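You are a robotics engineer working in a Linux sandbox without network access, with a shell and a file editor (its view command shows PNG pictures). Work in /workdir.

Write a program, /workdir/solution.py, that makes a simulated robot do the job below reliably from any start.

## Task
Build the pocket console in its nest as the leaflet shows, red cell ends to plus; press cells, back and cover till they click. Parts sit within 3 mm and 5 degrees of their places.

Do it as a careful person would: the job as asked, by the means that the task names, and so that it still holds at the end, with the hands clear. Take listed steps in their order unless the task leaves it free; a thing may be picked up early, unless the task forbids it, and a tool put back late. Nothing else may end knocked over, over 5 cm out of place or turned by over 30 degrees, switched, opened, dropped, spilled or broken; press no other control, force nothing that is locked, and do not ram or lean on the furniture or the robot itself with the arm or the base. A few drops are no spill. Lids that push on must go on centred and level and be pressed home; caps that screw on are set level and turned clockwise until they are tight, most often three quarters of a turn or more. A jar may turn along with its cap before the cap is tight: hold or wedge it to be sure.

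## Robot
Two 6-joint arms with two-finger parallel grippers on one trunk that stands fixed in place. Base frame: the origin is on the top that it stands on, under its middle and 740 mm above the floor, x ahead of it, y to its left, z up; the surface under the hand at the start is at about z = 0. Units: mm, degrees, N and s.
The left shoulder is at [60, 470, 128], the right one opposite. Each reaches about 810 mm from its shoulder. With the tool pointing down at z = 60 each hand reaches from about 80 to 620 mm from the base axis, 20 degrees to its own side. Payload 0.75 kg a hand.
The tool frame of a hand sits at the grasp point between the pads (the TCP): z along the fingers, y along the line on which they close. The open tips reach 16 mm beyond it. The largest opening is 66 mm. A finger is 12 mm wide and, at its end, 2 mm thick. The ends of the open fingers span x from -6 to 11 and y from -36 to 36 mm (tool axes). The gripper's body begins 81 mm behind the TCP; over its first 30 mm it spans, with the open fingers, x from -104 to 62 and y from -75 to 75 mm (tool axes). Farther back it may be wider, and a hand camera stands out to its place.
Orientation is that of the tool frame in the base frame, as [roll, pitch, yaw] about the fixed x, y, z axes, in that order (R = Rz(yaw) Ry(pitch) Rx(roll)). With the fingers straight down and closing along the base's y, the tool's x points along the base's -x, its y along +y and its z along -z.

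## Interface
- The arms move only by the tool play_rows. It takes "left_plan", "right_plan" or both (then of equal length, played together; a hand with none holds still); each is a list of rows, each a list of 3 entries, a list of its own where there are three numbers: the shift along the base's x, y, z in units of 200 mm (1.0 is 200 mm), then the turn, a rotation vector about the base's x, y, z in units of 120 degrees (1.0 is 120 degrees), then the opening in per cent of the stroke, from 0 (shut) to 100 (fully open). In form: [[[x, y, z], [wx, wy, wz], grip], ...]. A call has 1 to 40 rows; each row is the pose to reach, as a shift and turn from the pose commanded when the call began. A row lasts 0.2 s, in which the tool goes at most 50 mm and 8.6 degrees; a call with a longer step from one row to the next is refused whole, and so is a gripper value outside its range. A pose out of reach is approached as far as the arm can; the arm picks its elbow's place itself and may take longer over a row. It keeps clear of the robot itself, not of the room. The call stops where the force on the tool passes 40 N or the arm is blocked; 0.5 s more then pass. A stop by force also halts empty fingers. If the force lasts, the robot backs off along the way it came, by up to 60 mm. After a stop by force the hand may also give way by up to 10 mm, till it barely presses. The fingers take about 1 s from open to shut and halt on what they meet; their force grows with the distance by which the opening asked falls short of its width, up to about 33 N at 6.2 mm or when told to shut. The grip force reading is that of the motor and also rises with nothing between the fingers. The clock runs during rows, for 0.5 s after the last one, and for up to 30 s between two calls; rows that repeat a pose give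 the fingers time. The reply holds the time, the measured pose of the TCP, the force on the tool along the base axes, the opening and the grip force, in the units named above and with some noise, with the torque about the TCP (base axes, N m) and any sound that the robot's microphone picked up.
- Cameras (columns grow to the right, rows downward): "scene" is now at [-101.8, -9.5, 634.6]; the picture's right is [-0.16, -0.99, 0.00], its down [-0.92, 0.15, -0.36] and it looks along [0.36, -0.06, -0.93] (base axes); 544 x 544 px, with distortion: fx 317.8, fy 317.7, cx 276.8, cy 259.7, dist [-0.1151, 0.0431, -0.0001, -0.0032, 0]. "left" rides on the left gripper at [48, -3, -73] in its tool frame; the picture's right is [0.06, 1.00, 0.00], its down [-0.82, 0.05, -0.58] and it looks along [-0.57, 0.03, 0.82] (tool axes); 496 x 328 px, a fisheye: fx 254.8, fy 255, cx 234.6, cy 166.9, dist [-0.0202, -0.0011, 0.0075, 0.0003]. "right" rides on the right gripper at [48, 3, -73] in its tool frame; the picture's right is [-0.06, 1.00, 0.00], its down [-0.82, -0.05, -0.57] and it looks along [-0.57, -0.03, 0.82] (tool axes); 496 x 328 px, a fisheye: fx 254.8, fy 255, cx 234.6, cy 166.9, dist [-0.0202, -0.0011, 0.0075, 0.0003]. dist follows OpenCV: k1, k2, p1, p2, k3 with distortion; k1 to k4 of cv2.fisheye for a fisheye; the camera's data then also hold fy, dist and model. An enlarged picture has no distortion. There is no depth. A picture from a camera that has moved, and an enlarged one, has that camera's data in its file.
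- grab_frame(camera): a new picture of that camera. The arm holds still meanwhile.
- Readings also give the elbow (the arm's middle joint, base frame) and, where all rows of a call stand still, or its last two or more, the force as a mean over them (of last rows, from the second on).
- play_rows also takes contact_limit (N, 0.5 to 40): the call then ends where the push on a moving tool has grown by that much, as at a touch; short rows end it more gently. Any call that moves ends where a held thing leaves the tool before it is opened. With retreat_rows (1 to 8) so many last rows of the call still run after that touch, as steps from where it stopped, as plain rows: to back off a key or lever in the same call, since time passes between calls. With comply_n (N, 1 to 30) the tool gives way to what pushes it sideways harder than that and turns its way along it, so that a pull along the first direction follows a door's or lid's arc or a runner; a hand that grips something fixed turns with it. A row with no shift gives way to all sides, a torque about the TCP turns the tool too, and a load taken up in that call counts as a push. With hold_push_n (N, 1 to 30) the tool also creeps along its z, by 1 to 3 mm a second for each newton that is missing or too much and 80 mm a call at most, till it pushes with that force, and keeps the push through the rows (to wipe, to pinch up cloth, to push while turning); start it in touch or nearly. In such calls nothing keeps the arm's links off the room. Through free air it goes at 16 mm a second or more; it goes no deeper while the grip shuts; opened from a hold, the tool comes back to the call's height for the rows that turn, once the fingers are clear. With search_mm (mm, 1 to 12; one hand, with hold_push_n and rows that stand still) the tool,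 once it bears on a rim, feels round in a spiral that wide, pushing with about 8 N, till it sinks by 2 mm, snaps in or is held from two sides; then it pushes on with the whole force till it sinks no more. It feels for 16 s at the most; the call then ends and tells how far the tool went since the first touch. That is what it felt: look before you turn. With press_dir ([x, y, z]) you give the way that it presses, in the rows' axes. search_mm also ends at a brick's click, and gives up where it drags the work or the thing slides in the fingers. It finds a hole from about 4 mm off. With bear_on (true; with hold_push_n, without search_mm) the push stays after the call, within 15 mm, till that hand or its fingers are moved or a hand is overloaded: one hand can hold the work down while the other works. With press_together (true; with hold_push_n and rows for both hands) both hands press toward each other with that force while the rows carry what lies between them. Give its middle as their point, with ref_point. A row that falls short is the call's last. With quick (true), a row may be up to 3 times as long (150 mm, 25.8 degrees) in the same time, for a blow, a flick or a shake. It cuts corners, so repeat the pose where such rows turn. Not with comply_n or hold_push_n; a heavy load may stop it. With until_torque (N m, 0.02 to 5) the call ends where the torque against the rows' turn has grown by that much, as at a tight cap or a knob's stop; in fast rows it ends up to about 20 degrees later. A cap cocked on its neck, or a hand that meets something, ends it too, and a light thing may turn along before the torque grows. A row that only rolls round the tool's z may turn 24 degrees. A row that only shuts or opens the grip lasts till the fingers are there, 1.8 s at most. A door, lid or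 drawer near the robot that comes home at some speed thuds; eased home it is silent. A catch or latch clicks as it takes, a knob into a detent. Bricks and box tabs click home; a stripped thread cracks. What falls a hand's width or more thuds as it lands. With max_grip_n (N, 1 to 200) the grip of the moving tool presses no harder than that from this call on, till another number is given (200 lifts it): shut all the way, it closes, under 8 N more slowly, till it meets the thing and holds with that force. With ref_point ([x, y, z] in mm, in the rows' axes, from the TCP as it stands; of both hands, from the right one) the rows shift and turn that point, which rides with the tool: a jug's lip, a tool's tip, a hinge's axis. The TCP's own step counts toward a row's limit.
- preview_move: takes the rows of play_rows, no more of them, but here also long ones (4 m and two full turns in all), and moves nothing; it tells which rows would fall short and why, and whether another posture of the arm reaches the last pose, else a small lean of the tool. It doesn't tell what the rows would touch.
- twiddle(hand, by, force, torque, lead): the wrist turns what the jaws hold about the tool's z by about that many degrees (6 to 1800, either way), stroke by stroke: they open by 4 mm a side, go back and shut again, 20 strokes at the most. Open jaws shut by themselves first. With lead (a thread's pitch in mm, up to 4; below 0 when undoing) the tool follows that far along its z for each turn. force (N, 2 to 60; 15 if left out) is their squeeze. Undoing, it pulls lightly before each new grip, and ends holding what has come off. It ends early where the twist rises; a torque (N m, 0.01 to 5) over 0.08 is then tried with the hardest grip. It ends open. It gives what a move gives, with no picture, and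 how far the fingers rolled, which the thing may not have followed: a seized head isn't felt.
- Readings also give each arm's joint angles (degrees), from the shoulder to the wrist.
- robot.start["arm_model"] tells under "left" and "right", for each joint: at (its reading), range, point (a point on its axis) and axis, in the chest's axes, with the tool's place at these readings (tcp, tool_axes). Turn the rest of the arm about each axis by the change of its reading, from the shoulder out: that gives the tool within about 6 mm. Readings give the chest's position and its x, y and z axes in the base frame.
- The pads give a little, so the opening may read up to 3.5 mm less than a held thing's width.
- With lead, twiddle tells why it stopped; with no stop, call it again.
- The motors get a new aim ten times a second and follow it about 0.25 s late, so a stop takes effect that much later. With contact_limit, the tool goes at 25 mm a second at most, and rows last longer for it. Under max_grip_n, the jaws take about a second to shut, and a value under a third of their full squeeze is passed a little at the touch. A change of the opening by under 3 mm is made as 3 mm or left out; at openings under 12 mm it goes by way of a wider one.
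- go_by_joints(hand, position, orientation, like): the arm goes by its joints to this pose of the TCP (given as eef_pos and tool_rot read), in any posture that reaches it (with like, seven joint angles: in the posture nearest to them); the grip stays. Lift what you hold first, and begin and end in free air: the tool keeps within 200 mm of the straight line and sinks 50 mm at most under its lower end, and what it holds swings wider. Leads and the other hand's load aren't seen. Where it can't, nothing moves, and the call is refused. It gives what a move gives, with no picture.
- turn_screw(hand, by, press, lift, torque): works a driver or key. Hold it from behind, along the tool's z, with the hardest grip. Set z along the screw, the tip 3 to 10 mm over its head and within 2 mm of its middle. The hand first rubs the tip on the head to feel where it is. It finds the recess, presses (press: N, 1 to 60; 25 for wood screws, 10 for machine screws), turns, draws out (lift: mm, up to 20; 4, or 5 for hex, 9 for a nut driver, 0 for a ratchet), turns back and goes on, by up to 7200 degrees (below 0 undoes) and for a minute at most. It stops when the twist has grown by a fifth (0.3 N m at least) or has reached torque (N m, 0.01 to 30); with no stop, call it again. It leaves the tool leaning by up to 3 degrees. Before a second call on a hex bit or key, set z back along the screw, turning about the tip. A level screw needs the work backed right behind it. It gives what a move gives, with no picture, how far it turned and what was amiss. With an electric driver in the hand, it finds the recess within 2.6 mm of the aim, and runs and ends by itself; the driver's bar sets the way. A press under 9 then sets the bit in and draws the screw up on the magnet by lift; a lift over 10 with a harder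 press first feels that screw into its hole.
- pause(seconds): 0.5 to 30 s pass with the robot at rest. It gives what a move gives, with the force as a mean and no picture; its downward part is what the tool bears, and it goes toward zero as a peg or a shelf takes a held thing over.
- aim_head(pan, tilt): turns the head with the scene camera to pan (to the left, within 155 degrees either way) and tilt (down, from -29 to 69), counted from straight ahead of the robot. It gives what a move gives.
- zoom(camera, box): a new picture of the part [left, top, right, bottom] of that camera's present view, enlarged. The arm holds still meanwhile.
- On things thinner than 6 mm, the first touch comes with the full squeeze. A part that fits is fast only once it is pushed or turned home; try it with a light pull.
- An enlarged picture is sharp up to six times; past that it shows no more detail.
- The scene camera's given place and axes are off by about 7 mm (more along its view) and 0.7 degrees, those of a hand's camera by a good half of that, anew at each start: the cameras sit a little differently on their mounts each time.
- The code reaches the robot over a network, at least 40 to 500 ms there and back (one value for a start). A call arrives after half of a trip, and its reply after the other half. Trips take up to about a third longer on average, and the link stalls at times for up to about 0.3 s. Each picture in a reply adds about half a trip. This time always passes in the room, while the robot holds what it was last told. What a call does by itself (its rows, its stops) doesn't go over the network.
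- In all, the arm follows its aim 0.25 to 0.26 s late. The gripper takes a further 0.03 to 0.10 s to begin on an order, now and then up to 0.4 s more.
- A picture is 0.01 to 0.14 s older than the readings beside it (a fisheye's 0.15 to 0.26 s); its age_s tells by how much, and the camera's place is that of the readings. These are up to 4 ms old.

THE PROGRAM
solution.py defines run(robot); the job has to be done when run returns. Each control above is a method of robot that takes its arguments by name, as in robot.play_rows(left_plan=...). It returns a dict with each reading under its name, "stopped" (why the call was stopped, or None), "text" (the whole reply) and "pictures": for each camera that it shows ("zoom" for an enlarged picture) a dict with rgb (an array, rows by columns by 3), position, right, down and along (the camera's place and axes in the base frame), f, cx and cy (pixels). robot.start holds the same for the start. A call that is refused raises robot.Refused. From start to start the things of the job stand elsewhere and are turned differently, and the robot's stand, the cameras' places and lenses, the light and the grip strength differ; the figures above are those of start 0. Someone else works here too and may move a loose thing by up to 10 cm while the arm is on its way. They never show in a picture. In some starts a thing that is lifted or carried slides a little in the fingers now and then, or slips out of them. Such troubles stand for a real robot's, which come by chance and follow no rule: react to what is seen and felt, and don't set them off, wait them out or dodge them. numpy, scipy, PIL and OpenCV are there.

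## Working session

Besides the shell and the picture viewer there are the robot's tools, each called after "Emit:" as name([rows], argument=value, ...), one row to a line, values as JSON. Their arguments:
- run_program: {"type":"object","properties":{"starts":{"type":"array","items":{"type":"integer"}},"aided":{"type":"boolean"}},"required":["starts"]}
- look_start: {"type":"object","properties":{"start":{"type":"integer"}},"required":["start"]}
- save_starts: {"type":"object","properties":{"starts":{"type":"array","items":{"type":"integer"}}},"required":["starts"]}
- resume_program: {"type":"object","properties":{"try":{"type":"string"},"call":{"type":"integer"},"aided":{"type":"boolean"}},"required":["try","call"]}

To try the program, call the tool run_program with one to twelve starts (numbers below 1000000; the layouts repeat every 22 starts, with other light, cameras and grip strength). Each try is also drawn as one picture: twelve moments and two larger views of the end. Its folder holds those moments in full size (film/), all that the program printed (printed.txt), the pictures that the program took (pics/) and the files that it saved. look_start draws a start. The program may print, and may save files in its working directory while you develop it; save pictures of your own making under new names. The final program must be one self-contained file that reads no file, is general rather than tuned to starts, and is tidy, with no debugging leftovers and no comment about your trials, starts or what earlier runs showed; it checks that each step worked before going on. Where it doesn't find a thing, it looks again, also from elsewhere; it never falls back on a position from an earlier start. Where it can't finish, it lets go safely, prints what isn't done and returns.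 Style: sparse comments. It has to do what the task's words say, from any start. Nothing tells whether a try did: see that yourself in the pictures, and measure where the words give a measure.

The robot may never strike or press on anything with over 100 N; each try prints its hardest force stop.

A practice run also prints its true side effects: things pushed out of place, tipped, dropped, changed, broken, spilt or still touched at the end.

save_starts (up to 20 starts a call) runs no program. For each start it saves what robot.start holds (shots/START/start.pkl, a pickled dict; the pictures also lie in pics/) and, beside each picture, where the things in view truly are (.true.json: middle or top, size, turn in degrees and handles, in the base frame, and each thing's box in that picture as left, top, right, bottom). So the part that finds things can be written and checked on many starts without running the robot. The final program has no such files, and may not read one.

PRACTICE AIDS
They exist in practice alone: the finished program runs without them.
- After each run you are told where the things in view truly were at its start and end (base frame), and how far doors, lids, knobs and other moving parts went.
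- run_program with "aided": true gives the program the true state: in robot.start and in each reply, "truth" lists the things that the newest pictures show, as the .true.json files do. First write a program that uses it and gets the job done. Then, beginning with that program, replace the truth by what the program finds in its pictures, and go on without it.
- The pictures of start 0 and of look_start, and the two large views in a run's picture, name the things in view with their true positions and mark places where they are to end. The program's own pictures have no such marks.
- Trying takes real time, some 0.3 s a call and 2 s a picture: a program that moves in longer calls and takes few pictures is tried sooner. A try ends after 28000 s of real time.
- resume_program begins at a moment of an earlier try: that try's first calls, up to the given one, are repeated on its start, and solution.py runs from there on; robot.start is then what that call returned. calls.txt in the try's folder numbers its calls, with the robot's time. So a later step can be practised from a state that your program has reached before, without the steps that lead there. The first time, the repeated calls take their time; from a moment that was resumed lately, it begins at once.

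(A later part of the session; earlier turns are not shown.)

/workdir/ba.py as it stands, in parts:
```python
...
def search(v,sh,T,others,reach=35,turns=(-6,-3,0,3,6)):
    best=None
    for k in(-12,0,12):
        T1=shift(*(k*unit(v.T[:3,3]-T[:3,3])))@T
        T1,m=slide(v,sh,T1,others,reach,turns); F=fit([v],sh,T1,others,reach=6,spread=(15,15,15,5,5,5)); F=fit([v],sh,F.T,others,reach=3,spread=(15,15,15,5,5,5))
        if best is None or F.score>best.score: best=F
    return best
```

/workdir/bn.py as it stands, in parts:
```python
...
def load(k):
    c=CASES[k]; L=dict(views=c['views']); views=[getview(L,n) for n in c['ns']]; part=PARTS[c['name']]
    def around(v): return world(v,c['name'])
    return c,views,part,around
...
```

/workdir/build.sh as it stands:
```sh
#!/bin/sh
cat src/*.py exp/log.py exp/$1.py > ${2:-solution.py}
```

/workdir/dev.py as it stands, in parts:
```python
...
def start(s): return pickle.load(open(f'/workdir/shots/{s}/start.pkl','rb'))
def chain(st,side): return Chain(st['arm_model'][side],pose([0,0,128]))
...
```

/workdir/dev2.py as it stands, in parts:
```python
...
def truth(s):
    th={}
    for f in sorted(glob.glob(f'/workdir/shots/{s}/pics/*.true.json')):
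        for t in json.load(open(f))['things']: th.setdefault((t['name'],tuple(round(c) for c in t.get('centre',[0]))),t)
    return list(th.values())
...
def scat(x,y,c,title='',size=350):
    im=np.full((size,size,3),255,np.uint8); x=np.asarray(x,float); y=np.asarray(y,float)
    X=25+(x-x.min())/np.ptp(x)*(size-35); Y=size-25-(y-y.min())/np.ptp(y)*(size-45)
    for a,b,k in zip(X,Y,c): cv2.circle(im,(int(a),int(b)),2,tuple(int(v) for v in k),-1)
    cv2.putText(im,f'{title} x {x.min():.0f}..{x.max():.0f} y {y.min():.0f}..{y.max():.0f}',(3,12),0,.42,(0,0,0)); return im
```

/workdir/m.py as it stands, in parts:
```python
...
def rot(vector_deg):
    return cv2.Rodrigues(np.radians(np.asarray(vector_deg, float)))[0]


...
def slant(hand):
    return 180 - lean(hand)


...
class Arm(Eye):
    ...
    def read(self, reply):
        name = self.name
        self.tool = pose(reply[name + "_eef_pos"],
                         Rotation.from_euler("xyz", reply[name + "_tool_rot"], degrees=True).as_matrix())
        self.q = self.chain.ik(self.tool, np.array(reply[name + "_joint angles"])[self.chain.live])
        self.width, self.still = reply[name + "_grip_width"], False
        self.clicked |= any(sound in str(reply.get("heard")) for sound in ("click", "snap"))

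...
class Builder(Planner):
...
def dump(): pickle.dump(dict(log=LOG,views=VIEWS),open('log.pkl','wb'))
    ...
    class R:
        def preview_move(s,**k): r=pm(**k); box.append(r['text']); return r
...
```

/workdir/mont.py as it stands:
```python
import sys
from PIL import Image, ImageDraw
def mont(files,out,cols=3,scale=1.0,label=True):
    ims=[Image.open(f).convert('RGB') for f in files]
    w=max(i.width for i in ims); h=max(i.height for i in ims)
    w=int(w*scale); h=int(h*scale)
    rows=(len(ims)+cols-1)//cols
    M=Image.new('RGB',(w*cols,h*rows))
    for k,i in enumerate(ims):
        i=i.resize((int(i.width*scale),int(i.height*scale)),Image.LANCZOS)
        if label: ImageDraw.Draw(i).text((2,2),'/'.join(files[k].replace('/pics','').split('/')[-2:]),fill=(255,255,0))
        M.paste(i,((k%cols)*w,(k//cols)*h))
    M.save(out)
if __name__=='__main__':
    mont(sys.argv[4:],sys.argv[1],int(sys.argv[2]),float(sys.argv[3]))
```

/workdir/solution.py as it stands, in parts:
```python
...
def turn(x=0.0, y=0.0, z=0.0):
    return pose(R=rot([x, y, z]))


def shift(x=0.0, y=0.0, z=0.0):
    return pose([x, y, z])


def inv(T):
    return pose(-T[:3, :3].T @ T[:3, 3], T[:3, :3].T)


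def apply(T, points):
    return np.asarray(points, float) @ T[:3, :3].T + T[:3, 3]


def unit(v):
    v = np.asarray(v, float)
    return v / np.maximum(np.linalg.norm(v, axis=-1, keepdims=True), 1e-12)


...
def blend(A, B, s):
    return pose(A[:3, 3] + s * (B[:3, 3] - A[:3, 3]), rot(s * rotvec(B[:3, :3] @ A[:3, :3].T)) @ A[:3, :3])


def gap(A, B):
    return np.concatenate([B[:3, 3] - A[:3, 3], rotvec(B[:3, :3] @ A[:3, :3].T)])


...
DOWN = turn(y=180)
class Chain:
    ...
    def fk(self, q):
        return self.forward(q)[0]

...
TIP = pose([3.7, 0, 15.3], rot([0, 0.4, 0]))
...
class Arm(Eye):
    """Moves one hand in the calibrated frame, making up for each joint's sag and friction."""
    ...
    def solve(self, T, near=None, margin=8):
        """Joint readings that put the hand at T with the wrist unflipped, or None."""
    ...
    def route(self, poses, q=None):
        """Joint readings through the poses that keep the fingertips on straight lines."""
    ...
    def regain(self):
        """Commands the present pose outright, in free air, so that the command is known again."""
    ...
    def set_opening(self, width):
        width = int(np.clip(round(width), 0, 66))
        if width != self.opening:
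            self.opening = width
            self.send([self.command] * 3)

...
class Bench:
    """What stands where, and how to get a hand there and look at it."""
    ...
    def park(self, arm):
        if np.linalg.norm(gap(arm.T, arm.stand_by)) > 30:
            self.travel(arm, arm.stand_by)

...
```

```bash
cd /workdir && P=runs/028_start20/pics; python mont.py v/a.png 3 0.8 $P/684_right.png $P/690_right.png $P/699_right.png $P/685_zoom.png $P/691_zoom.png $P/700_zoom.png; python - <<'E'
exec(open('dev2.py').read())
for s in (20,21):
  for t in truth(s):
    if any(k in t['name'] for k in ('keycap','speaker','key tray')) and 'shoulder' not in t['name']: print(s,{k:v for k,v in t.items() if k in('name','centre','tilt','yaw','size')})
import pickle
D=pickle.load(open('selfcol.pkl','rb')); print(type(D),len(D)); print(D[0] if isinstance(D,list) else [(type(x),len(x)) for x in D])
E
grep -ln "HULL\|fall short\|preview" *.py exp/*.py
```

```text
20 {'name': 'small speaker', 'centre': [140.0, -189.0, 8.0], 'size': [18.0, 18.0, 8.0], 'yaw': -93.0, 'tilt': 0}
20 {'name': 'cross keycap', 'centre': [44.0, -204.0, 11.0], 'size': [25.0, 25.0, 11.0], 'yaw': 178.0, 'tilt': 65}
20 {'name': 'round orange keycap', 'centre': [137.0, -367.0, 6.0], 'size': [13.0, 13.0, 11.0], 'yaw': -24.0, 'tilt': 71}
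20 {'name': 'round teal keycap', 'centre': [143.0, -232.0, 10.0], 'size': [13.0, 13.0, 11.0], 'yaw': 71.0, 'tilt': 0}
21 {'name': 'small speaker', 'centre': [108.0, -181.0, 11.0], 'size': [18.0, 18.0, 8.0], 'yaw': -139.0, 'tilt': 24}
21 {'name': 'cross keycap', 'centre': [57.0, -253.0, 14.0], 'size': [25.0, 25.0, 11.0], 'yaw': -149.0, 'tilt': 36}
21 {'name': 'round orange keycap', 'centre': [189.0, -172.0, 16.0], 'size': [13.0, 13.0, 11.0], 'yaw': -12.0, 'tilt': 0}
21 {'name': 'round teal keycap', 'centre': [66.0, -350.0, 10.0], 'size': [13.0, 13.0, 11.0], 'yaw': 71.0, 'tilt': 0}
<class 'numpy.ndarray'> 21
_all.py
m.py
m_old.py
mock.py
solution.py
exp/e7.py
exp/log.pyTraceback (most recent call last):
  File "<stdin>", line 6, in <module>
TypeError: object of type 'numpy.float64' has no len()
```

View /workdir/v/a.png

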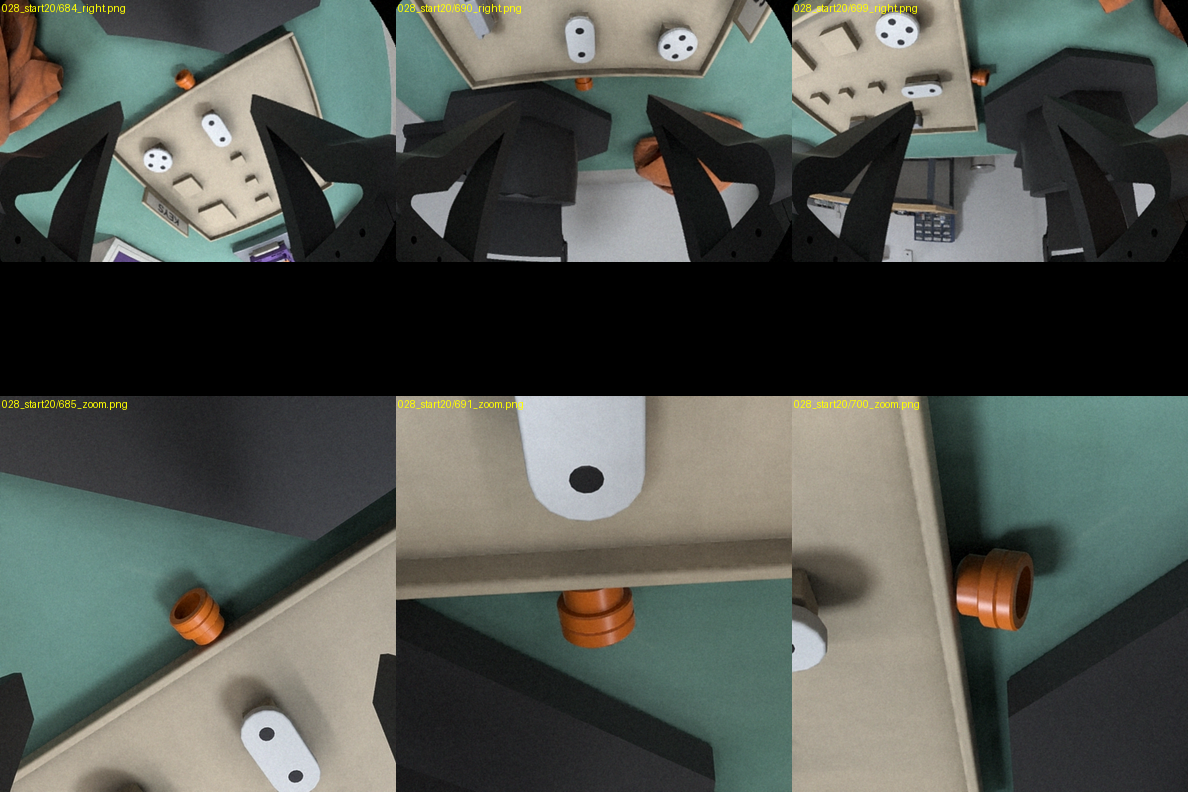

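```bash
cd /workdir && cat exp/e7.py | cut -c1-220; ls runs | grep -v "^0[12][0-9]_start[0-9]*$" | head -30; grep -l "e7\|preview" runs/0*/solution.py | head -20 | tr '\n' ' '; python -c "
import pickle;print(pickle.load(open('selfcol.pkl','rb')))"; grep -h ORACLE runs/02[57]*/say.txt | cut -c1-200 | sort | uniq | head -12
```

```text
def run(robot):
    try:
        b=Bench(robot)
        for f in (b.face,b.keys,b.boards): b.find_fixture(f)
        b.park(b.left); b.park(b.right)
        b.calibrate(b.left,b.boards); b.calibrate(b.right,b.keys)
        say(b.calibration.of(b.left),b.calibration.of(b.right),b.calibration.of(b.head))
        for f in b.fixtures: say(f.name,b.calibration.of(f))
        a=b.right
        for (x,y,z,yaw,tilt) in ((65,-349,30,0,0),(65,-349,30,90,0),(65,-349,30,-90,0),(139,-371,10,0,0),(139,-371,10,90,30),(31,-193,10,0,0),(31,-193,10,0,-45),(43,-121,10,90,0),(43,-121,10,180,0),(43,-121,10,-90,0),(43
            T=shift(x,y,z)@turn(z=yaw)@turn(y=tilt)@DOWN; q=a.solve(T)
            d=gap(a.command,T@inv(TIP)); o=robot.preview_move(right_plan=[[list(d[:3]/200),list(d[3:]/120),100]])
            say((x,y,z,yaw,tilt),q,b.room_for(T,20,[FEET]),{k:v for k,v in o.items() if k!='pictures'})
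        for (x,y,z,yaw) in ((-16,47,45,0),(0,0,45,90),(-3,-50,45,150)):
            T=b.face.T@shift(x,y,z)@turn(z=yaw)@DOWN
            b.travel(a,T); say('travel',gap(T,a.T))
            b.survey(a,b.face)
            for d in ((0,0,-6),(1,.5,-6),(.6,.8,-6),(.6,.8,0),(-3,2,2)):
                P=shift(*d)@T; t0=NOW[0]; a.settle(P); say('settle',d,gap(P,a.T),NOW[0]-t0)
        b.park(a)
    finally: dump()
002_start1
003_start0
004_start1
004_start10
004_start2
004_start3
004_start4
004_start5
004_start6
004_start7
004_start8
004_start9
005_start0
006_start0
007_start0
008_start0
008_start11
008_start6
009_start0
runs/012_start17/solution.py runs/012_start7/solution.py runs/013_start17/solution.py runs/016_start0/solution.py runs/016_start17/solution.py runs/016_start2/solution.py runs/016_start7/solution.py runs/017_start0/solution.py runs/018_start0/solution.py runs/018_start17/solution.py runs/018_start4/solution.py runs/018_start7/solution.py runs/019_start13/solution.py runs/019_start17/solution.py runs/019_start5/solution.py runs/019_start7/solution.py runs/019_start8/solution.py runs/020_start0/solution.py runs/020_start12/solution.py runs/020_start13/solution.py [  30.16420259   -6.28596148  -32.84110831  -30.94581462  131.70248561
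   23.98405127   58.79621947  -41.625238    110.83411845  -90.24532386
   -6.97760845 -148.37832516  120.66334189  -12.68930738   32.51015774
 -107.6655767   168.23684634  -17.55796989  -21.51421723 -170.40222198
  121.31552901]
     ORACLE 10 8 [ 142. -373.   68.]  row 7, 8, 9, 10 (row 7: the arm would meet the robot's body; short by 15.0 mm and 4.0 degrees; no cle
     ORACLE 10 8 [ 142. -373.   68.]  row 9, 10 (row 9: the arm would meet the robot's body; short by 11.0 mm and 2.0 degrees; no clear pos
     ORACLE 10 8 [ 142. -373.   68.]  row 9, 10 (row 9: the arm would meet the robot's body; short by 14.0 mm and 0.0 degrees; no clear pos
     ORACLE 11 19 [ 179. -393.   59.]  row 10, 11 (row 10: the arm would meet the robot's body; short by 14.0 mm and 0.0 degrees; no clear p
     ORACLE 11 19 [ 180. -395.   59.]  row 10, 11 (row 10: the arm would meet the robot's body; short by 15.0 mm and 0.0 degrees; no clear p
     ORACLE 11 20 [ 179. -395.   63.]  row 10, 11 (row 10: the arm would meet the robot's body; short by 10.0 mm and 0.0 degrees; no clear p
     ORACLE 11 9 [  89. -340.   60.]  row 8, 9, 10, 11 (row 8: the arm would meet the robot's body; short by 5.0 mm and 3.0 degrees; no cle
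     ORACLE 12 8 [ 142. -373.   68.]  row 11, 12 (row 11: the arm would meet the robot's body; short by 13.0 mm and 0.0 degrees; no clear p
     ORACLE 12 8 [ 142. -373.   68.]  row 9, 10, 11, 12 (row 9: the arm would meet the robot's body; short by 11.0 mm and 2.0 degrees; no c
     ORACLE 12 9 [  89. -340.   60.]  row 11, 12 (row 11: the arm would meet the robot's body; short by 20.0 mm and 0.0 degrees; no clear p
     ORACLE 13 8 [ 142. -373.   68.]  row 12, 13 (row 12: the arm would meet the robot's body; short by 10.0 mm and 0.0 degrees; no clear p
     ORACLE 13 8 [ 143. -378.   71.]  row 12, 13 (row 12: the arm would meet the robot's body; short by 20.0 mm and 2.0 degrees; no clear p
```

```bash
cd /workdir && cat > exp/e20.py <<'E'
import re
def run(robot):
    b=Bench(robot); a=b.right; b.park(b.left); b.park(a); a.regain(); R=[]
    base=a.base.copy()
    for actual,asked in ((66,66),(66,12),(12,12)):
        a.set_opening(actual)
        for az in (53,):
          out=np.array([np.cos(np.radians(az)),np.sin(np.radians(az)),0])
          for yaw in range(0,360,30):
            for sl,way in [(0,0)]+[(s,w) for s in (15,30,45) for w in (-45,0,45)]:
                if asked!=actual and sl: continue
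                R0=turn(z=az+way)@turn(y=sl)@turn(z=-az-way)@turn(z=yaw)@DOWN
                rs=np.r_[230,200,np.arange(172,98,-2.0)]
                Ts=[shift(*(np.r_[base[:2],6]+r*out))@R0 for r in rs]
                qs=[a.solve(T,margin=0) for T in Ts]
                if qs[0] is None: continue
                path=a.route([shift(z=60)@Ts[0]]) if a.solve(shift(z=60)@Ts[0],margin=2) is not None else None
                if path is None: continue
                tools=[a.chain.fk(path[len(path)//2])]+[T@inv(TIP) for T in Ts]
                rows=[];turned=np.zeros(3)
                for T in tools:
                    d=gap(a.command,T); turned=min(d[3:],d[3:]-360*unit(d[3:]),key=lambda s:np.linalg.norm(s-turned))
                    rows.append([(d[:3]/200).tolist(),(turned/120).tolist(),asked/.66])
                try: t=robot.preview_move(right_plan=rows)['text']
                except robot.Refused as e: t='REF '+str(e)
                R.append(dict(actual=actual,asked=asked,az=az,yaw=yaw,sl=sl,way=way,rs=rs,Ts=Ts,qs=qs,text=t))
    pickle.dump(R,open('oracle.pkl','wb'))
E
cp solution.py snap/f1/solution.txt; ./build.sh e20
```

```text
(no output)
```

Emit:
run_program(starts=[20], aided=true)

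```text
start 20: the program ran to its end; ended at 92 s after 256 calls; force stops 0; side effects: none; picture: runs/030_start20/film.png
truly, at the start (base frame, mm): screen module middle [192.0, -219.0, 14.0], turned -90.0 degrees; small speaker middle [140.0, -189.0, 8.0], turned -93.0 degrees; cross keycap middle [44.0, -204.0, 11.0], turned 178.0 degrees; round orange keycap middle [137.0, -367.0, 6.0], turned -24.0 degrees; round teal keycap middle [143.0, -232.0, 10.0], turned 71.0 degrees; shoulder keycap middle [90.0, -231.0, 15.0], turned -90.0 degrees; shoulder keycap middle [90.0, -295.0, 15.0], turned -90.0 degrees; round contact pad middle [194.0, -325.0, 13.0], turned -90.0 degrees; oval contact pad middle [138.0, -323.0, 13.0], turned -90.0 degrees; console main board middle [142.0, 180.0, 20.0], turned -90.0 degrees; small cell middle [84.0, 134.0, 14.0], turned -90.0 degrees; small cell middle [52.0, 134.0, 14.0], turned -90.0 degrees; console back middle [216.0, 179.0, 12.0], turned -90.0 degrees; battery cover middle [68.0, 226.0, 15.0], turned -90.0 degrees; orange t-shirt middle [298.0, -530.0, 30.0], its own corners (two of the hem, then the upper outer ends) [[221.0, -510.0, 2.0], [288.0, -559.0, 5.0], [286.0, -616.0, 1.0], [243.0, -441.0, 1.0]], the middle of its top edge [396.0, -555.0, 9.0], 18% lying open; yellow cloth middle [290.0, 486.0, 16.0], its own corners [[265.0, 555.0, 1.0], [214.0, 472.0, 1.0], [344.0, 367.0, 1.0], [384.0, 545.0, 1.0]], 34% lying open
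truly, at the end (base frame, mm): screen module middle [192.0, -219.0, 14.0], turned -90.0 degrees; small speaker middle [140.0, -189.0, 8.0], turned -93.0 degrees; cross keycap middle [44.0, -204.0, 11.0], turned 178.0 degrees; round orange keycap middle [137.0, -367.0, 6.0], turned -24.0 degrees; round teal keycap middle [143.0, -232.0, 10.0], turned 71.0 degrees; shoulder keycap middle [90.0, -231.0, 15.0], turned -90.0 degrees; shoulder keycap middle [90.0, -295.0, 15.0], turned -90.0 degrees; round contact pad middle [194.0, -325.0, 13.0], turned -90.0 degrees; oval contact pad middle [138.0, -323.0, 13.0], turned -90.0 degrees; console main board middle [142.0, 180.0, 20.0], turned -90.0 degrees; small cell middle [84.0, 134.0, 14.0], turned -90.0 degrees; small cell middle [52.0, 134.0, 14.0], turned -90.0 degrees; console back middle [216.0, 179.0, 12.0], turned -90.0 degrees; battery cover middle [68.0, 226.0, 15.0], turned -90.0 degrees; key tray middle [140.0, -265.0, 15.0], turned -90.0 degrees; yellow cloth middle [290.0, 486.0, 16.0], its own corners [[265.0, 555.0, 1.0], [214.0, 472.0, 1.0], [344.0, 367.0, 1.0], [384.0, 545.0, 1.0]], 34% lying open
```

```bash
cd /workdir && cp snap/f1/solution.txt solution.py && cat > t.py <<'E'
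exec(open('dev2.py').read())
import re
R=pickle.load(open('runs/030_start20/oracle.pkl','rb')); print(len(R)); print(R[0]['text'][:400]); print(R[20]['text'][:400])
H=Arm.HULL; base=np.array([60,-470.])
def lee(T):
    away=apply(T,H[:,:3])-[*base,30]; away[:,2]=np.maximum(away[:,2],0); return np.min(np.linalg.norm(away,axis=1)-H[:,3])
tab={}
for r in R:
    t=r['text']; m=re.search(r'\(row (\d+): ([^;]*);',t)
    k=int(m.group(1))-2 if m else len(r['rs']); why=m.group(2) if m else ''
    lim=r['rs'][k-1] if k>0 else 999; mod=min([x for x,T in zip(r['rs'],r['Ts']) if lee(T)>0]+[999])
    tab.setdefault((r['actual'],r['asked'],r['sl'],r['way']),{})[r['yaw']]=f"{lim:.0f}{'' if 'body' in why else '*'}/{mod:.0f}"
for k,v in tab.items(): print(k,' '.join(f"{v.get(y,'-'):>8}" for y in range(0,360,30)))
E
python t.py
```

```text
246
right hand would fall short: row 4, 5, 6, 7, 8, 9, 10, 11, 12, 13, 14, 15, 16, 17, 18, 19, 20, 21, 22, 23, 24, 25, 26, 27, 28, 29, 30, 31, 32, 33, 34, 35, 36, 37, 38, 39, 40 (row 4: the arm would meet the robot's body; short by 7.0 mm and 0.0 degrees; no clear posture reaches the last pose from here)
right hand would fall short: row 27, 28, 29, 30, 31, 32, 33, 34, 35, 36, 37, 38, 39, 40 (row 27: the arm would meet the robot's body; short by 3.0 mm and 0.0 degrees; no clear posture reaches the last pose from here)
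(66, 66, 0, 0)  200/164  152/146  128/136  152/154  200/170  200/200  200/200  160/168  158/160  158/200  200/200  200/200
(66, 66, 15, -45)  162/154  136/136  120/128  146/146  164/160  160/166  166/160  142/146  124/138  152/152  166/164  160/164
(66, 66, 15, 0)  156/150  134/134  110/124  134/142  158/156  154/162  160/156  140/142  114/132  138/148  160/160  154/160
(66, 66, 15, 45)  162/154  144/138  118/126  134/146  160/160  158/166  164/160  148/146        -  138/152  162/164  158/164
(66, 66, 30, -45)  146/144  122/128  110/120  134/136  150/150  150/154  150/150        -  116/126  140/142  152/152  150/154
(66, 66, 30, 0)  140/136  124/122  102/114  120/128  138/140  142/146  140/140  126/128  106/120  124/134  142/144  142/144
(66, 66, 30, 45)  144/144  128/128  108/120  120/136  140/150  144/154  148/150  136/136  110/126  124/142  144/152  144/154
(66, 66, 45, -45)  138/136  112/122  104/112  124/126  140/138  142/144  140/140        -  106/118  130/132  142/142  142/144
(66, 66, 45, 0)  134/122  118/112 100*/104  114/118  134/126  136/130  134/126  120/116 100*/110  118/122  134/130  136/130
(66, 66, 45, 45)  136/134  124/120  104/114  112/128  134/140  140/144  138/138  124/126  108/120 136*/134  136/142  138/142
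(66, 12, 0, 0)  200/164  152/146  128/136  152/154  200/170  200/200  200/200  160/168  158/160  158/200  200/200  200/200
(12, 12, 0, 0)  152/164  148/146  136/136  148/154  152/170  146/200  154/200  154/168  158/160  154/200  154/200  144/200
(12, 12, 15, -45)  142/154  134/136  126/128  138/146  140/160  134/166  144/160  140/146  132/138  144/152  140/164  134/164
(12, 12, 15, 0)  134/150  130/134  120/124  130/142  134/156  128/162  136/156  136/142  124/132  134/148  136/160  126/160
(12, 12, 15, 45)  136/154  136/138  122/126  130/146  138/160  132/166  138/160  140/146        -  134/152  140/164  132/164
(12, 12, 30, -45)  128/144  120/128  114/120  128/136  126/150  124/154  132/150        -  118/126  130/142  130/152  124/154
(12, 12, 30, 0)  118/136  116/122  108/114  116/128  120/140  116/146  120/140  120/128  112/120  118/134  122/144  118/144
(12, 12, 30, 45)  120/144  120/128  112/120  116/136  122/150  120/154  122/150  124/136  114/126  120/142  124/152  118/154
(12, 12, 45, -45)  120/136  112/122  110/112  116/126  120/138  118/144  122/140        -  114/118  120/132  122/142  118/144
(12, 12, 45, 0)  112/122  108/112 100*/104  108/118  112/126  110/130  114/126  112/116  104/110  112/122  114/130  110/130
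(12, 12, 45, 45)  114/134  112/120  106/114  106/128  114/140  112/144  114/138  116/126  110/120 136*/134  116/142  112/142
```

```bash
cd /workdir && cat > exp/e20.py <<'E'
import re
def run(robot):
    b=Bench(robot); a=b.right; b.park(b.left); b.park(a); a.regain(); R=[]
    base=a.base.copy(); rng=np.random.default_rng(int(robot.start['pictures']['scene']['position'][0]*100)%1000)
    for actual in (66,40,20,0):
        a.set_opening(actual); n=0
        while n<130:
                az=rng.uniform(10,110); z=rng.choice([5,5,12,30,55,85]); yaw=rng.uniform(0,360); sl=rng.uniform(0,50); way=rng.normal()*45
                out=np.array([np.cos(np.radians(az)),np.sin(np.radians(az)),0])
                R0=turn(z=az+way)@turn(y=sl)@turn(z=-az-way)@turn(z=yaw)@DOWN
                rs=np.r_[250,np.arange(192.5,99,-2.5)]
                Ts=[shift(*(np.r_[base[:2],z]+r*out))@R0 for r in rs]
                qs=[a.solve(T,margin=0) for T in Ts]
                if qs[0] is None or qs[10] is None or a.solve(shift(z=60)@Ts[0],margin=2) is None: continue
                path=a.route([shift(z=60)@Ts[0]])
                tools=[a.chain.fk(path[len(path)//2])]+[T@inv(TIP) for T in Ts]
                rows=[];turned=np.zeros(3)
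                for T in tools:
                    d=gap(a.command,T); turned=min(d[3:],d[3:]-360*unit(d[3:]),key=lambda s:np.linalg.norm(s-turned))
                    rows.append([(d[:3]/200).tolist(),(turned/120).tolist(),actual/.66])
                try: t=robot.preview_move(right_plan=rows)['text']
                except robot.Refused as e: t='REF '+str(e)
                R.append(dict(actual=actual,w=a.width,asked=actual,az=az,yaw=yaw,sl=sl,way=way,rs=rs,Ts=Ts,qs=qs,text=t,base=base)); n+=1
    pickle.dump(R,open('oracle.pkl','wb'))
E
./build.sh e20
```

```text
(no output)
```

Emit:
run_program(starts=[20,21], aided=true)

```text
start 20: the program ran to its end; ended at 182 s after 532 calls; force stops 0; side effects: none; picture: runs/031_start20/film.png
truly, at the start (base frame, mm): screen module middle [192.0, -219.0, 14.0], turned -90.0 degrees; small speaker middle [140.0, -189.0, 8.0], turned -93.0 degrees; cross keycap middle [44.0, -204.0, 11.0], turned 178.0 degrees; round orange keycap middle [137.0, -367.0, 6.0], turned -24.0 degrees; round teal keycap middle [143.0, -232.0, 10.0], turned 71.0 degrees; shoulder keycap middle [90.0, -231.0, 15.0], turned -90.0 degrees; shoulder keycap middle [90.0, -295.0, 15.0], turned -90.0 degrees; round contact pad middle [194.0, -325.0, 13.0], turned -90.0 degrees; oval contact pad middle [138.0, -323.0, 13.0], turned -90.0 degrees; console main board middle [142.0, 180.0, 20.0], turned -90.0 degrees; small cell middle [84.0, 134.0, 14.0], turned -90.0 degrees; small cell middle [52.0, 134.0, 14.0], turned -90.0 degrees; console back middle [216.0, 179.0, 12.0], turned -90.0 degrees; battery cover middle [68.0, 226.0, 15.0], turned -90.0 degrees; orange t-shirt middle [298.0, -530.0, 30.0], its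 own corners (two of the hem, then the upper outer ends) [[221.0, -510.0, 2.0], [288.0, -559.0, 5.0], [286.0, -616.0, 1.0], [243.0, -441.0, 1.0]], the middle of its top edge [396.0, -555.0, 9.0], 18% lying open; yellow cloth middle [290.0, 486.0, 16.0], its own corners [[265.0, 555.0, 1.0], [214.0, 472.0, 1.0], [344.0, 367.0, 1.0], [384.0, 545.0, 1.0]], 34% lying open
truly, at the end (base frame, mm): screen module middle [192.0, -219.0, 14.0], turned -90.0 degrees; small speaker middle [140.0, -189.0, 8.0], turned -93.0 degrees; cross keycap middle [44.0, -204.0, 11.0], turned 178.0 degrees; round orange keycap middle [137.0, -367.0, 6.0], turned -24.0 degrees; round teal keycap middle [143.0, -232.0, 10.0], turned 71.0 degrees; shoulder keycap middle [90.0, -231.0, 15.0], turned -90.0 degrees; shoulder keycap middle [90.0, -295.0, 15.0], turned -90.0 degrees; round contact pad middle [194.0, -325.0, 13.0], turned -90.0 degrees; oval contact pad middle [138.0, -323.0, 13.0], turned -90.0 degrees; console main board middle [142.0, 180.0, 20.0], turned -90.0 degrees; small cell middle [84.0, 134.0, 14.0], turned -90.0 degrees; small cell middle [52.0, 134.0, 14.0], turned -90.0 degrees; console back middle [216.0, 179.0, 12.0], turned -90.0 degrees; battery cover middle [68.0, 226.0, 15.0], turned -90.0 degrees; key tray middle [140.0, -265.0, 15.0], turned -90.0 degrees; yellow cloth middle [290.0, 486.0, 16.0], its own corners [[265.0, 555.0, 1.0], [214.0, 472.0, 1.0], [344.0, 367.0, 1.0], [384.0, 545.0, 1.0]], 34% lying open

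start 21: the program ran to its end; ended at 149 s after 532 calls; force stops 0; side effects: none; picture: runs/031_start21/film.png
truly, at the start (base frame, mm): screen module middle [192.0, -219.0, 14.0], turned -90.0 degrees; small speaker middle [108.0, -181.0, 11.0], turned -139.0 degrees; cross keycap middle [57.0, -253.0, 14.0], turned -149.0 degrees; round orange keycap middle [189.0, -172.0, 16.0], turned -12.0 degrees; round teal keycap middle [66.0, -350.0, 10.0], turned 71.0 degrees; shoulder keycap middle [90.0, -231.0, 15.0], turned -90.0 degrees; shoulder keycap middle [90.0, -295.0, 15.0], turned -90.0 degrees; round contact pad middle [194.0, -325.0, 13.0], turned -90.0 degrees; oval contact pad middle [138.0, -323.0, 13.0], turned -90.0 degrees; console main board middle [140.0, 201.0, 20.0], turned -93.0 degrees; small cell middle [80.0, 158.0, 14.0], turned -93.0 degrees; small cell middle [48.0, 160.0, 14.0], turned -93.0 degrees; console back middle [214.0, 197.0, 12.0], turned -93.0 degrees; battery cover middle [69.0, 251.0, 15.0], turned -93.0 degrees; pocket console leaflet middle [429.0, -96.0, 133.0], turned -96.0 degrees; console face middle [170.0, -30.0, 29.0], turned -90.0 degrees
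truly, at the end (base frame, mm): screen module middle [192.0, -219.0, 14.0], turned -90.0 degrees; small speaker middle [108.0, -181.0, 11.0], turned -139.0 degrees; cross keycap middle [57.0, -253.0, 14.0], turned -149.0 degrees; round orange keycap middle [189.0, -172.0, 16.0], turned -12.0 degrees; round teal keycap middle [66.0, -350.0, 10.0], turned 71.0 degrees; shoulder keycap middle [90.0, -231.0, 15.0], turned -90.0 degrees; shoulder keycap middle [90.0, -295.0, 15.0], turned -90.0 degrees; round contact pad middle [194.0, -325.0, 13.0], turned -90.0 degrees; oval contact pad middle [138.0, -323.0, 13.0], turned -90.0 degrees; console main board middle [140.0, 201.0, 20.0], turned -93.0 degrees; small cell middle [80.0, 158.0, 14.0], turned -93.0 degrees; small cell middle [48.0, 160.0, 14.0], turned -93.0 degrees; console back middle [214.0, 197.0, 12.0], turned -93.0 degrees; battery cover middle [69.0, 251.0, 15.0], turned -93.0 degrees; key tray middle [140.0, -265.0, 15.0], turned -90.0 degrees; yellow cloth middle [289.0, 487.0, 16.0], its own corners [[265.0, 555.0, 1.0], [214.0, 472.0, 1.0], [344.0, 367.0, 1.0], [384.0, 545.0, 1.0]], 34% lying open
```

```bash
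cd /workdir && cp snap/f1/solution.txt solution.py && cat > t.py <<'E'
exec(open('dev2.py').read())
import re,collections
D=[]; why=collections.Counter()
for f in ('030_start20','031_start20','031_start21'):
  for r in pickle.load(open(f'runs/{f}/oracle.pkl','rb')):
    t=r['text']; m=re.search(r'\(row (\d+): ([^;]*);',t); why[m.group(2) if m else t[:30]]+=1
    base=r.get('base',np.array([60,-470,0]))
    if m and 'body' in m.group(2):
        k=int(m.group(1))-2
        if k>=2 and r['rs'][k-1]-r['rs'][k]<3: D.append((shift(-base[0],-base[1])@blend(r['Ts'][k-1],r['Ts'][k],.5),r['actual'],1,r['qs'][k]))
        elif k>=1: D.append((shift(-base[0],-base[1])@r['Ts'][k],r['actual'],-1,r['qs'][k]))
    else:
        k=int(m.group(1))-3 if m else len(r['rs'])-1
        if k>=0: D.append((shift(-base[0],-base[1])@r['Ts'][k],r['actual'],2,r['qs'][k]))
print(why,len(D))
T=np.array([d[0] for d in D]); W=np.array([d[1] for d in D],float); K=np.array([d[2] for d in D])
pickle.dump((T,W,K,[d[3] for d in D]),open('selfcol2.pkl','wb'))
def lees(p,n):
    z0,z1=p[:2]; out=[]
    for x,y,yw,z,r in p[2:].reshape(n,5):
        for s in (-1,1):
            c=T[:,:3,3]+T[:,:3,0]*x+T[:,:3,1]*(s*(y+yw*W/2))[:,None]+T[:,:3,2]*z
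            c[:,2]-=np.clip(c[:,2],z0,max(z0,z1)); out.append(np.linalg.norm(c,axis=1)-r)
    return np.array(out)
def res(p,n):
    l=lees(p,n).min(0); return np.where(K==1,l,np.where(K==-1,np.maximum(l,0),np.minimum(l,0)))
rng=np.random.default_rng(0)
for n in (1,2,3,4):
    best=None
    for it in range(25):
        p=np.r_[0,20,np.concatenate([[rng.normal()*15,rng.uniform(0,30),rng.random(),-z,135+z*.1] for z in rng.uniform(20,170,n)])]
        s=least_squares(res,p,args=(n,),loss='soft_l1',f_scale=1.0,max_nfev=150)
        if best is None or s.cost<best.cost: best=s
    e=res(best.x,n); print(n,best.x[:2],'cost',round(best.cost),'pct',np.percentile(e[K==1],[0,1,5,25,75,95,99,100])); print(best.x[2:].reshape(n,5),np.bincount(lees(best.x,n).argmin(0)//2))
E
OMP_NUM_THREADS=1 python t.py
```

```text
Counter({"the arm would meet the robot's body": 1244, 'every row is in reach': 40, 'joint 6 at its end (1 is at the shoulder)': 2}) 1285Traceback (most recent call last):
  File "/workdir/t.py", line 32, in <module>
    s=least_squares(res,p,args=(n,),loss='soft_l1',f_scale=1.0,max_nfev=150)
      ^^^^^^^^^^^^^
NameError: name 'least_squares' is not defined
```

```bash
cd /workdir && sed -i '2i from scipy.optimize import least_squares' t.py && OMP_NUM_THREADS=1 python t.py
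```

```text
Counter({"the arm would meet the robot's body": 1244, 'every row is in reach': 40, 'joint 6 at its end (1 is at the shoulder)': 2}) 1285
1 [-0.   60.93] cost 6292 pct [-28.34 -13.93 -10.41  -4.34   4.44  12.49  19.4   41.24]
[[ -2.91  -1.09  -1.01 -46.91 137.8 ]] [1285]
2 [ 0.   59.39] cost 5386 pct [-30.73 -14.07  -9.64  -4.13   3.73   8.98  13.37  31.23]
[[ -2.51  -0.37   1.09 -28.2  127.7 ]
 [ -3.35  -4.36  -0.95 -86.27 148.76]] [869 416]
3 [-0.   59.97] cost 5009 pct [-30.56 -12.92  -9.29  -3.47   3.21   8.52  13.59  38.15]
[[ -2.23   0.13   1.03 -24.55 125.45]
 [-24.61  21.91   0.98 -61.75 118.14]
 [ 24.33  24.08   0.99 -66.53 114.6 ]] [771 286 228]
4 [ 0.   59.31] cost 4747 pct [-30.26 -12.29  -9.18  -3.59   3.1    8.25  12.68  23.68]
[[ -25.52   23.81    0.98  -53.27  113.38]
 [  24.39   24.54    1.    -61.53  112.52]
 [  -8.16    4.53   -0.68 -237.1   235.19]
 [  -2.15   -0.21    1.04  -23.82  125.11]] [269 226  51 739]
```

```bash
cd /workdir && cat > t.py <<'E'
exec(open('dev2.py').read())
from scipy.optimize import least_squares
T,W,K,Q=pickle.load(open('selfcol2.pkl','rb'))
def lees(p,n,kind):
    out=[]
    for x,y,z,r in p[4:].reshape(n,4):
        for s in (-1,1):
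            c=T[:,:3,3]+T[:,:3,0]*x+T[:,:3,1]*(s*(y+W/2))[:,None]+T[:,:3,2]*z
            d=np.maximum(np.c_[np.abs(c[:,:2]),c[:,2]]-p[:3],0)
            out.append(np.linalg.norm(d,axis=1)-r)
    return np.array(out)
def res(p,n,kind):
    l=lees(p,n,kind).min(0); return np.where(K==1,l,np.where(K==-1,np.maximum(l,0),np.minimum(l,0)))
rng=np.random.default_rng(0)
for n in (1,2,3,4):
    best=None
    for it in range(20):
        p=np.r_[rng.uniform(20,90,2),40,0,np.concatenate([[rng.normal()*15,rng.uniform(0,10),-z,50+z*.1] for z in rng.uniform(10,110,n)])]
        s=least_squares(res,p,args=(n,0),loss='soft_l1',f_scale=1.0,max_nfev=150)
        if best is None or s.cost<best.cost: best=s
    e=res(best.x,n,0); print(n,best.x[:3],'cost',round(best.cost),'pct',np.percentile(e[K==1],[0,1,5,25,75,95,99,100])); print(best.x[4:].reshape(n,4),np.bincount(lees(best.x,n,0).argmin(0)//2))
    if n==2:
        k=K==1; az=np.degrees(np.arctan2(T[:,1,3],T[:,0,3])); col=[(255*w/66,0,255-255*w/66) for w in W[k]]
        out([scat(az[k],e[k],col,'az'),scat(T[k,2,3]+rng.normal(size=k.sum()),e[k],col,'z'),scat([slant(t) for t in T[k]],e[k],col,'slant')],3)
E
OMP_NUM_THREADS=1 python t.py
```

```text
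1 [16.06 10.87 65.5 ] cost 5798 pct [-22.58 -11.67  -8.35  -3.68   4.38  12.99  20.23  39.43]
[[ -2.77   2.33 -46.61 120.08]] [1285]
2 [167.93 161.03 126.98] cost 0 pct [0. 0. 0. 0. 0. 0. 0. 0.]
[[-42.14   9.64 -34.46  -0.  ]
 [ 42.87 -83.48   7.39  -0.  ]] [  22 1263]
3 [18.17 12.53 64.87] cost 4288 pct [-23.99 -10.13  -7.12  -2.67   2.88   8.91  16.39  38.31]
[[ -1.86   1.59 -25.1  105.95]
 [-23.71  20.94 -60.88  98.67]
 [ 19.5   22.07 -66.98  98.87]] [770 288 227]
4 [19.35 13.78 64.75] cost 3975 pct [-23.32 -10.72  -6.85  -2.58   2.84   8.68  14.45  26.71]
[[ -23.71  -20.02 -275.54  243.17]
 [  -1.89    1.56  -24.43  104.01]
 [ -25.18   23.03  -55.01   92.76]
 [  18.48   21.33  -62.93   97.11]] [ 39 757 243 246]
```

View /workdir/v/a.png

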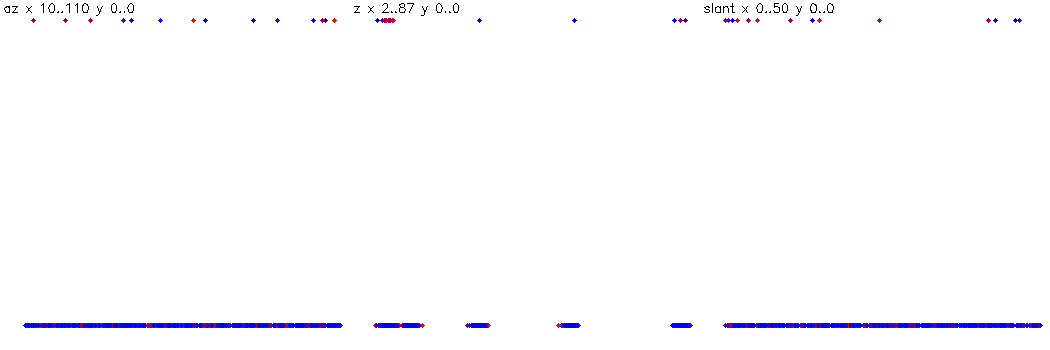

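```bash
cd /workdir && cat > t.py <<'E'
exec(open('dev2.py').read())
from scipy.optimize import least_squares
T,W,K,Q=pickle.load(open('selfcol2.pkl','rb'))
az=np.degrees(np.arctan2(T[:,1,3],T[:,0,3]))
def lees(p,n):
    out=[]
    for x,y,z,r in p[4:].reshape(n,4):
        for s in (-1,1):
            c=T[:,:3,3]+T[:,:3,0]*x+T[:,:3,1]*(s*(y+W/2))[:,None]+T[:,:3,2]*z
            c=c-[p[1],p[2],0]; c[:,2]=np.maximum(c[:,2]-p[0],0)
            out.append(np.linalg.norm(c,axis=1)-r)
    return np.array(out)
def res(p,n):
    l=lees(p,n).min(0); return np.where(K==1,l,np.where(K==-1,np.maximum(l,0),np.minimum(l,0)))
p=np.r_[60,0,0,0,-2,0,-25,125,-24,22,-62,118,24,24,-66,115]; n=3
best=least_squares(res,p,args=(n,),loss='soft_l1',f_scale=1.0,max_nfev=150)
e=res(best.x,n); print(n,best.x[:3],'cost',round(best.cost),'pct',np.percentile(e[K==1],[0,1,5,25,75,95,99,100])); print(best.x[4:].reshape(n,4),np.bincount(lees(best.x,n).argmin(0)//2))
k=(K==1)&(abs(e)<22); col=np.array([(255*w/66,0,255-255*w/66) for w in W]); ims=[]
for z in (5,30,55,85):
    m=k&(abs(T[:,2,3]-z)<8); ims.append(scat(az[m],e[m],col[m],f'az z={z}'))
for z in (5,30,55,85):
    m=k&(abs(T[:,2,3]-z)<8); ims.append(scat([slant(t) for t in T[m]],e[m],col[m],f'slant z={z}'))
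out(ims,4)
E
OMP_NUM_THREADS=1 python t.py
```

```text
3 [ 57.56  -2.32 -12.74] cost 4636 pct [-29.47 -13.57  -8.8   -3.26   2.75   7.84  14.81  39.11]
[[ -2.11   1.06 -21.8  134.62]
 [-24.79  21.17 -63.35 129.93]
 [ 20.68  23.03 -63.23 127.68]] [725 287 273]
```

View /workdir/v/a.png

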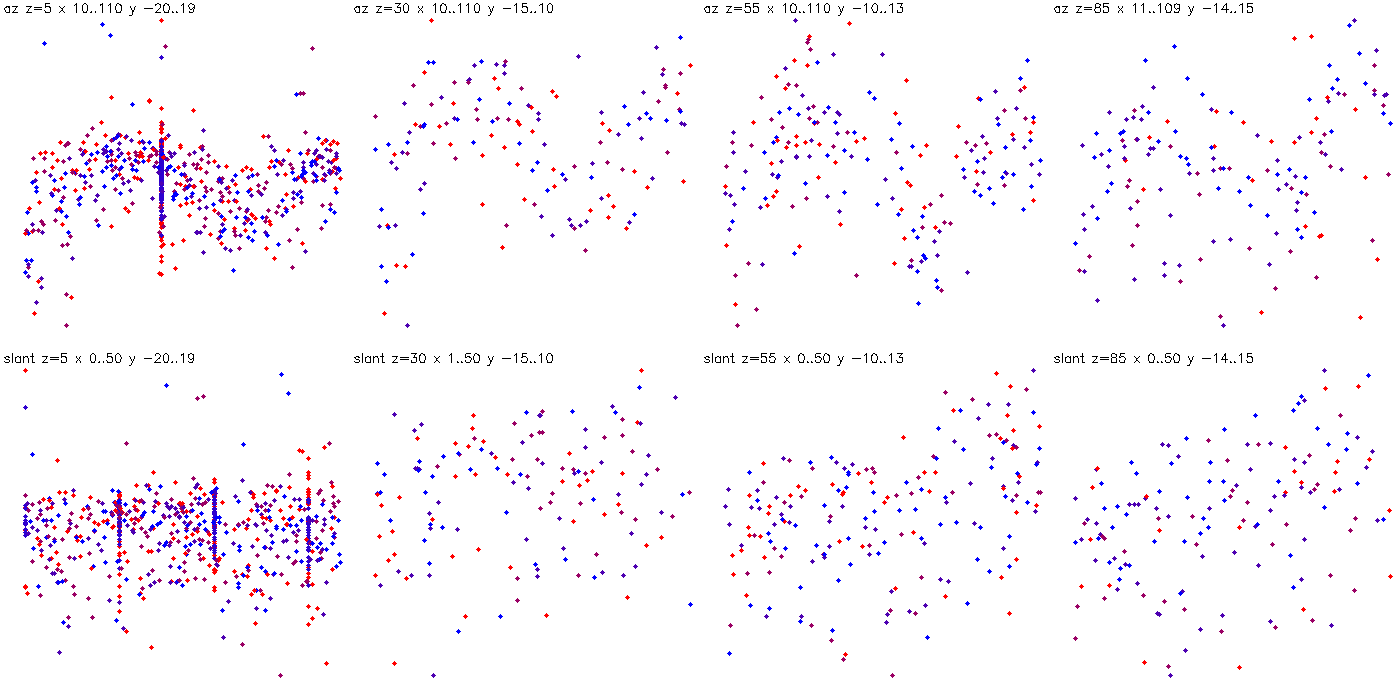

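```bash
cd /workdir && cat > t.py <<'E'
exec(open('dev2.py').read())
from scipy.optimize import least_squares
T,W,K,Q=pickle.load(open('selfcol2.pkl','rb'))
az=np.degrees(np.arctan2(T[:,1,3],T[:,0,3]))
def lees(p,n):
    out=[]
    for x,y,z,r in p[5:].reshape(n,4):
        for s in (-1,1):
            c=T[:,:3,3]+T[:,:3,0]*x+T[:,:3,1]*(s*(y+W/2))[:,None]+T[:,:3,2]*z
            c=c@rot([0,0,p[0]]); d=np.c_[np.abs(c[:,:2]-[p[4],0]),c[:,2]]-p[1:4]
            out.append(np.linalg.norm(np.maximum(d,0),axis=1)+np.minimum(d.max(1),0)-r)
    return np.array(out)
def res(p,n):
    l=lees(p,n).min(0); return np.where(K==1,l,np.where(K==-1,np.maximum(l,0),np.minimum(l,0)))
rng=np.random.default_rng(0)
for n,init in ((1,[-2,0,-45,60]),(2,[-2,0,-25,50,0,10,-70,60]),(3,[-2,0,-25,50,-24,22,-62,45,24,24,-66,45]),(4,[-2,0,-10,40,-24,22,-62,45,24,24,-66,45,0,10,-120,60])):
  best=None
  for it in range(8):
    p=np.r_[rng.uniform(-45,45),60,60,60,0,init]
    s=least_squares(res,p,args=(n,),loss='soft_l1',f_scale=1.0,max_nfev=100)
    if best is None or s.cost<best.cost: best=s
  e=res(best.x,n); print(n,best.x[:5],'cost',round(best.cost),'pct',np.percentile(e[K==1],[0,1,5,25,75,95,99,100])); print(best.x[5:].reshape(n,4),np.bincount(lees(best.x,n).argmin(0)//2))
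st=start(20); print([(np.round(p),np.round(a,2),at) for p,a,at in zip(*[st['arm_model']['right'][k] for k in ('point','axis','at')])][:2])
k=(K==1)&(abs(e)<22); col=np.array([(255*w/66,0,255-255*w/66) for w in W]); ims=[]
for z in (5,55,85):
    m=k&(abs(T[:,2,3]-z)<8); ims.append(scat(az[m],e[m],col[m],f'az z={z}',300))
out(ims,4)
E
OMP_NUM_THREADS=1 python t.py
```

```text
1 [-14.8   31.14  36.57  72.55   0.73] cost 4965 pct [-19.54  -9.03  -7.1   -3.02   4.02  12.22  18.05  37.4 ]
[[ -2.83   1.95 -46.82  93.08]] [1285]
2 [-15.02  32.44  37.88  70.83   0.84] cost 3623 pct [-20.9  -10.34  -7.04  -2.41   2.56   6.78  12.33  32.9 ]
[[ -2.15   1.36 -23.12  78.77]
 [ -2.93   6.11 -71.62  96.39]] [733 552]
3 [-14.86  31.03  36.98  71.48   1.39] cost 2945 pct [-21.92  -9.51  -4.65  -1.48   1.77   6.81  15.37  36.21]
[[ -1.96   1.14 -22.02  79.08]
 [-22.46  18.99 -60.3   74.82]
 [ 16.81  19.59 -63.62  75.29]] [739 282 264]
4 [-14.79  31.72  38.19  71.2    1.52] cost 2596 pct [-31.16 -10.97  -4.89  -1.33   1.75   6.01   9.09  12.08]
[[  -1.82    0.94  -21.99   77.89]
 [ -22.56   19.5   -56.6    71.81]
 [  18.94   22.33  -60.83   70.19]
 [ -12.77  -16.29 -358.69  307.78]] [738 257 236  54]
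[(array([  60., -470.,  -48.]), array([0., 0., 1.]), 1.41), (array([  60., -470.,    0.]), array([-0.02,  1.  ,  0.  ]), -13.67)]
```

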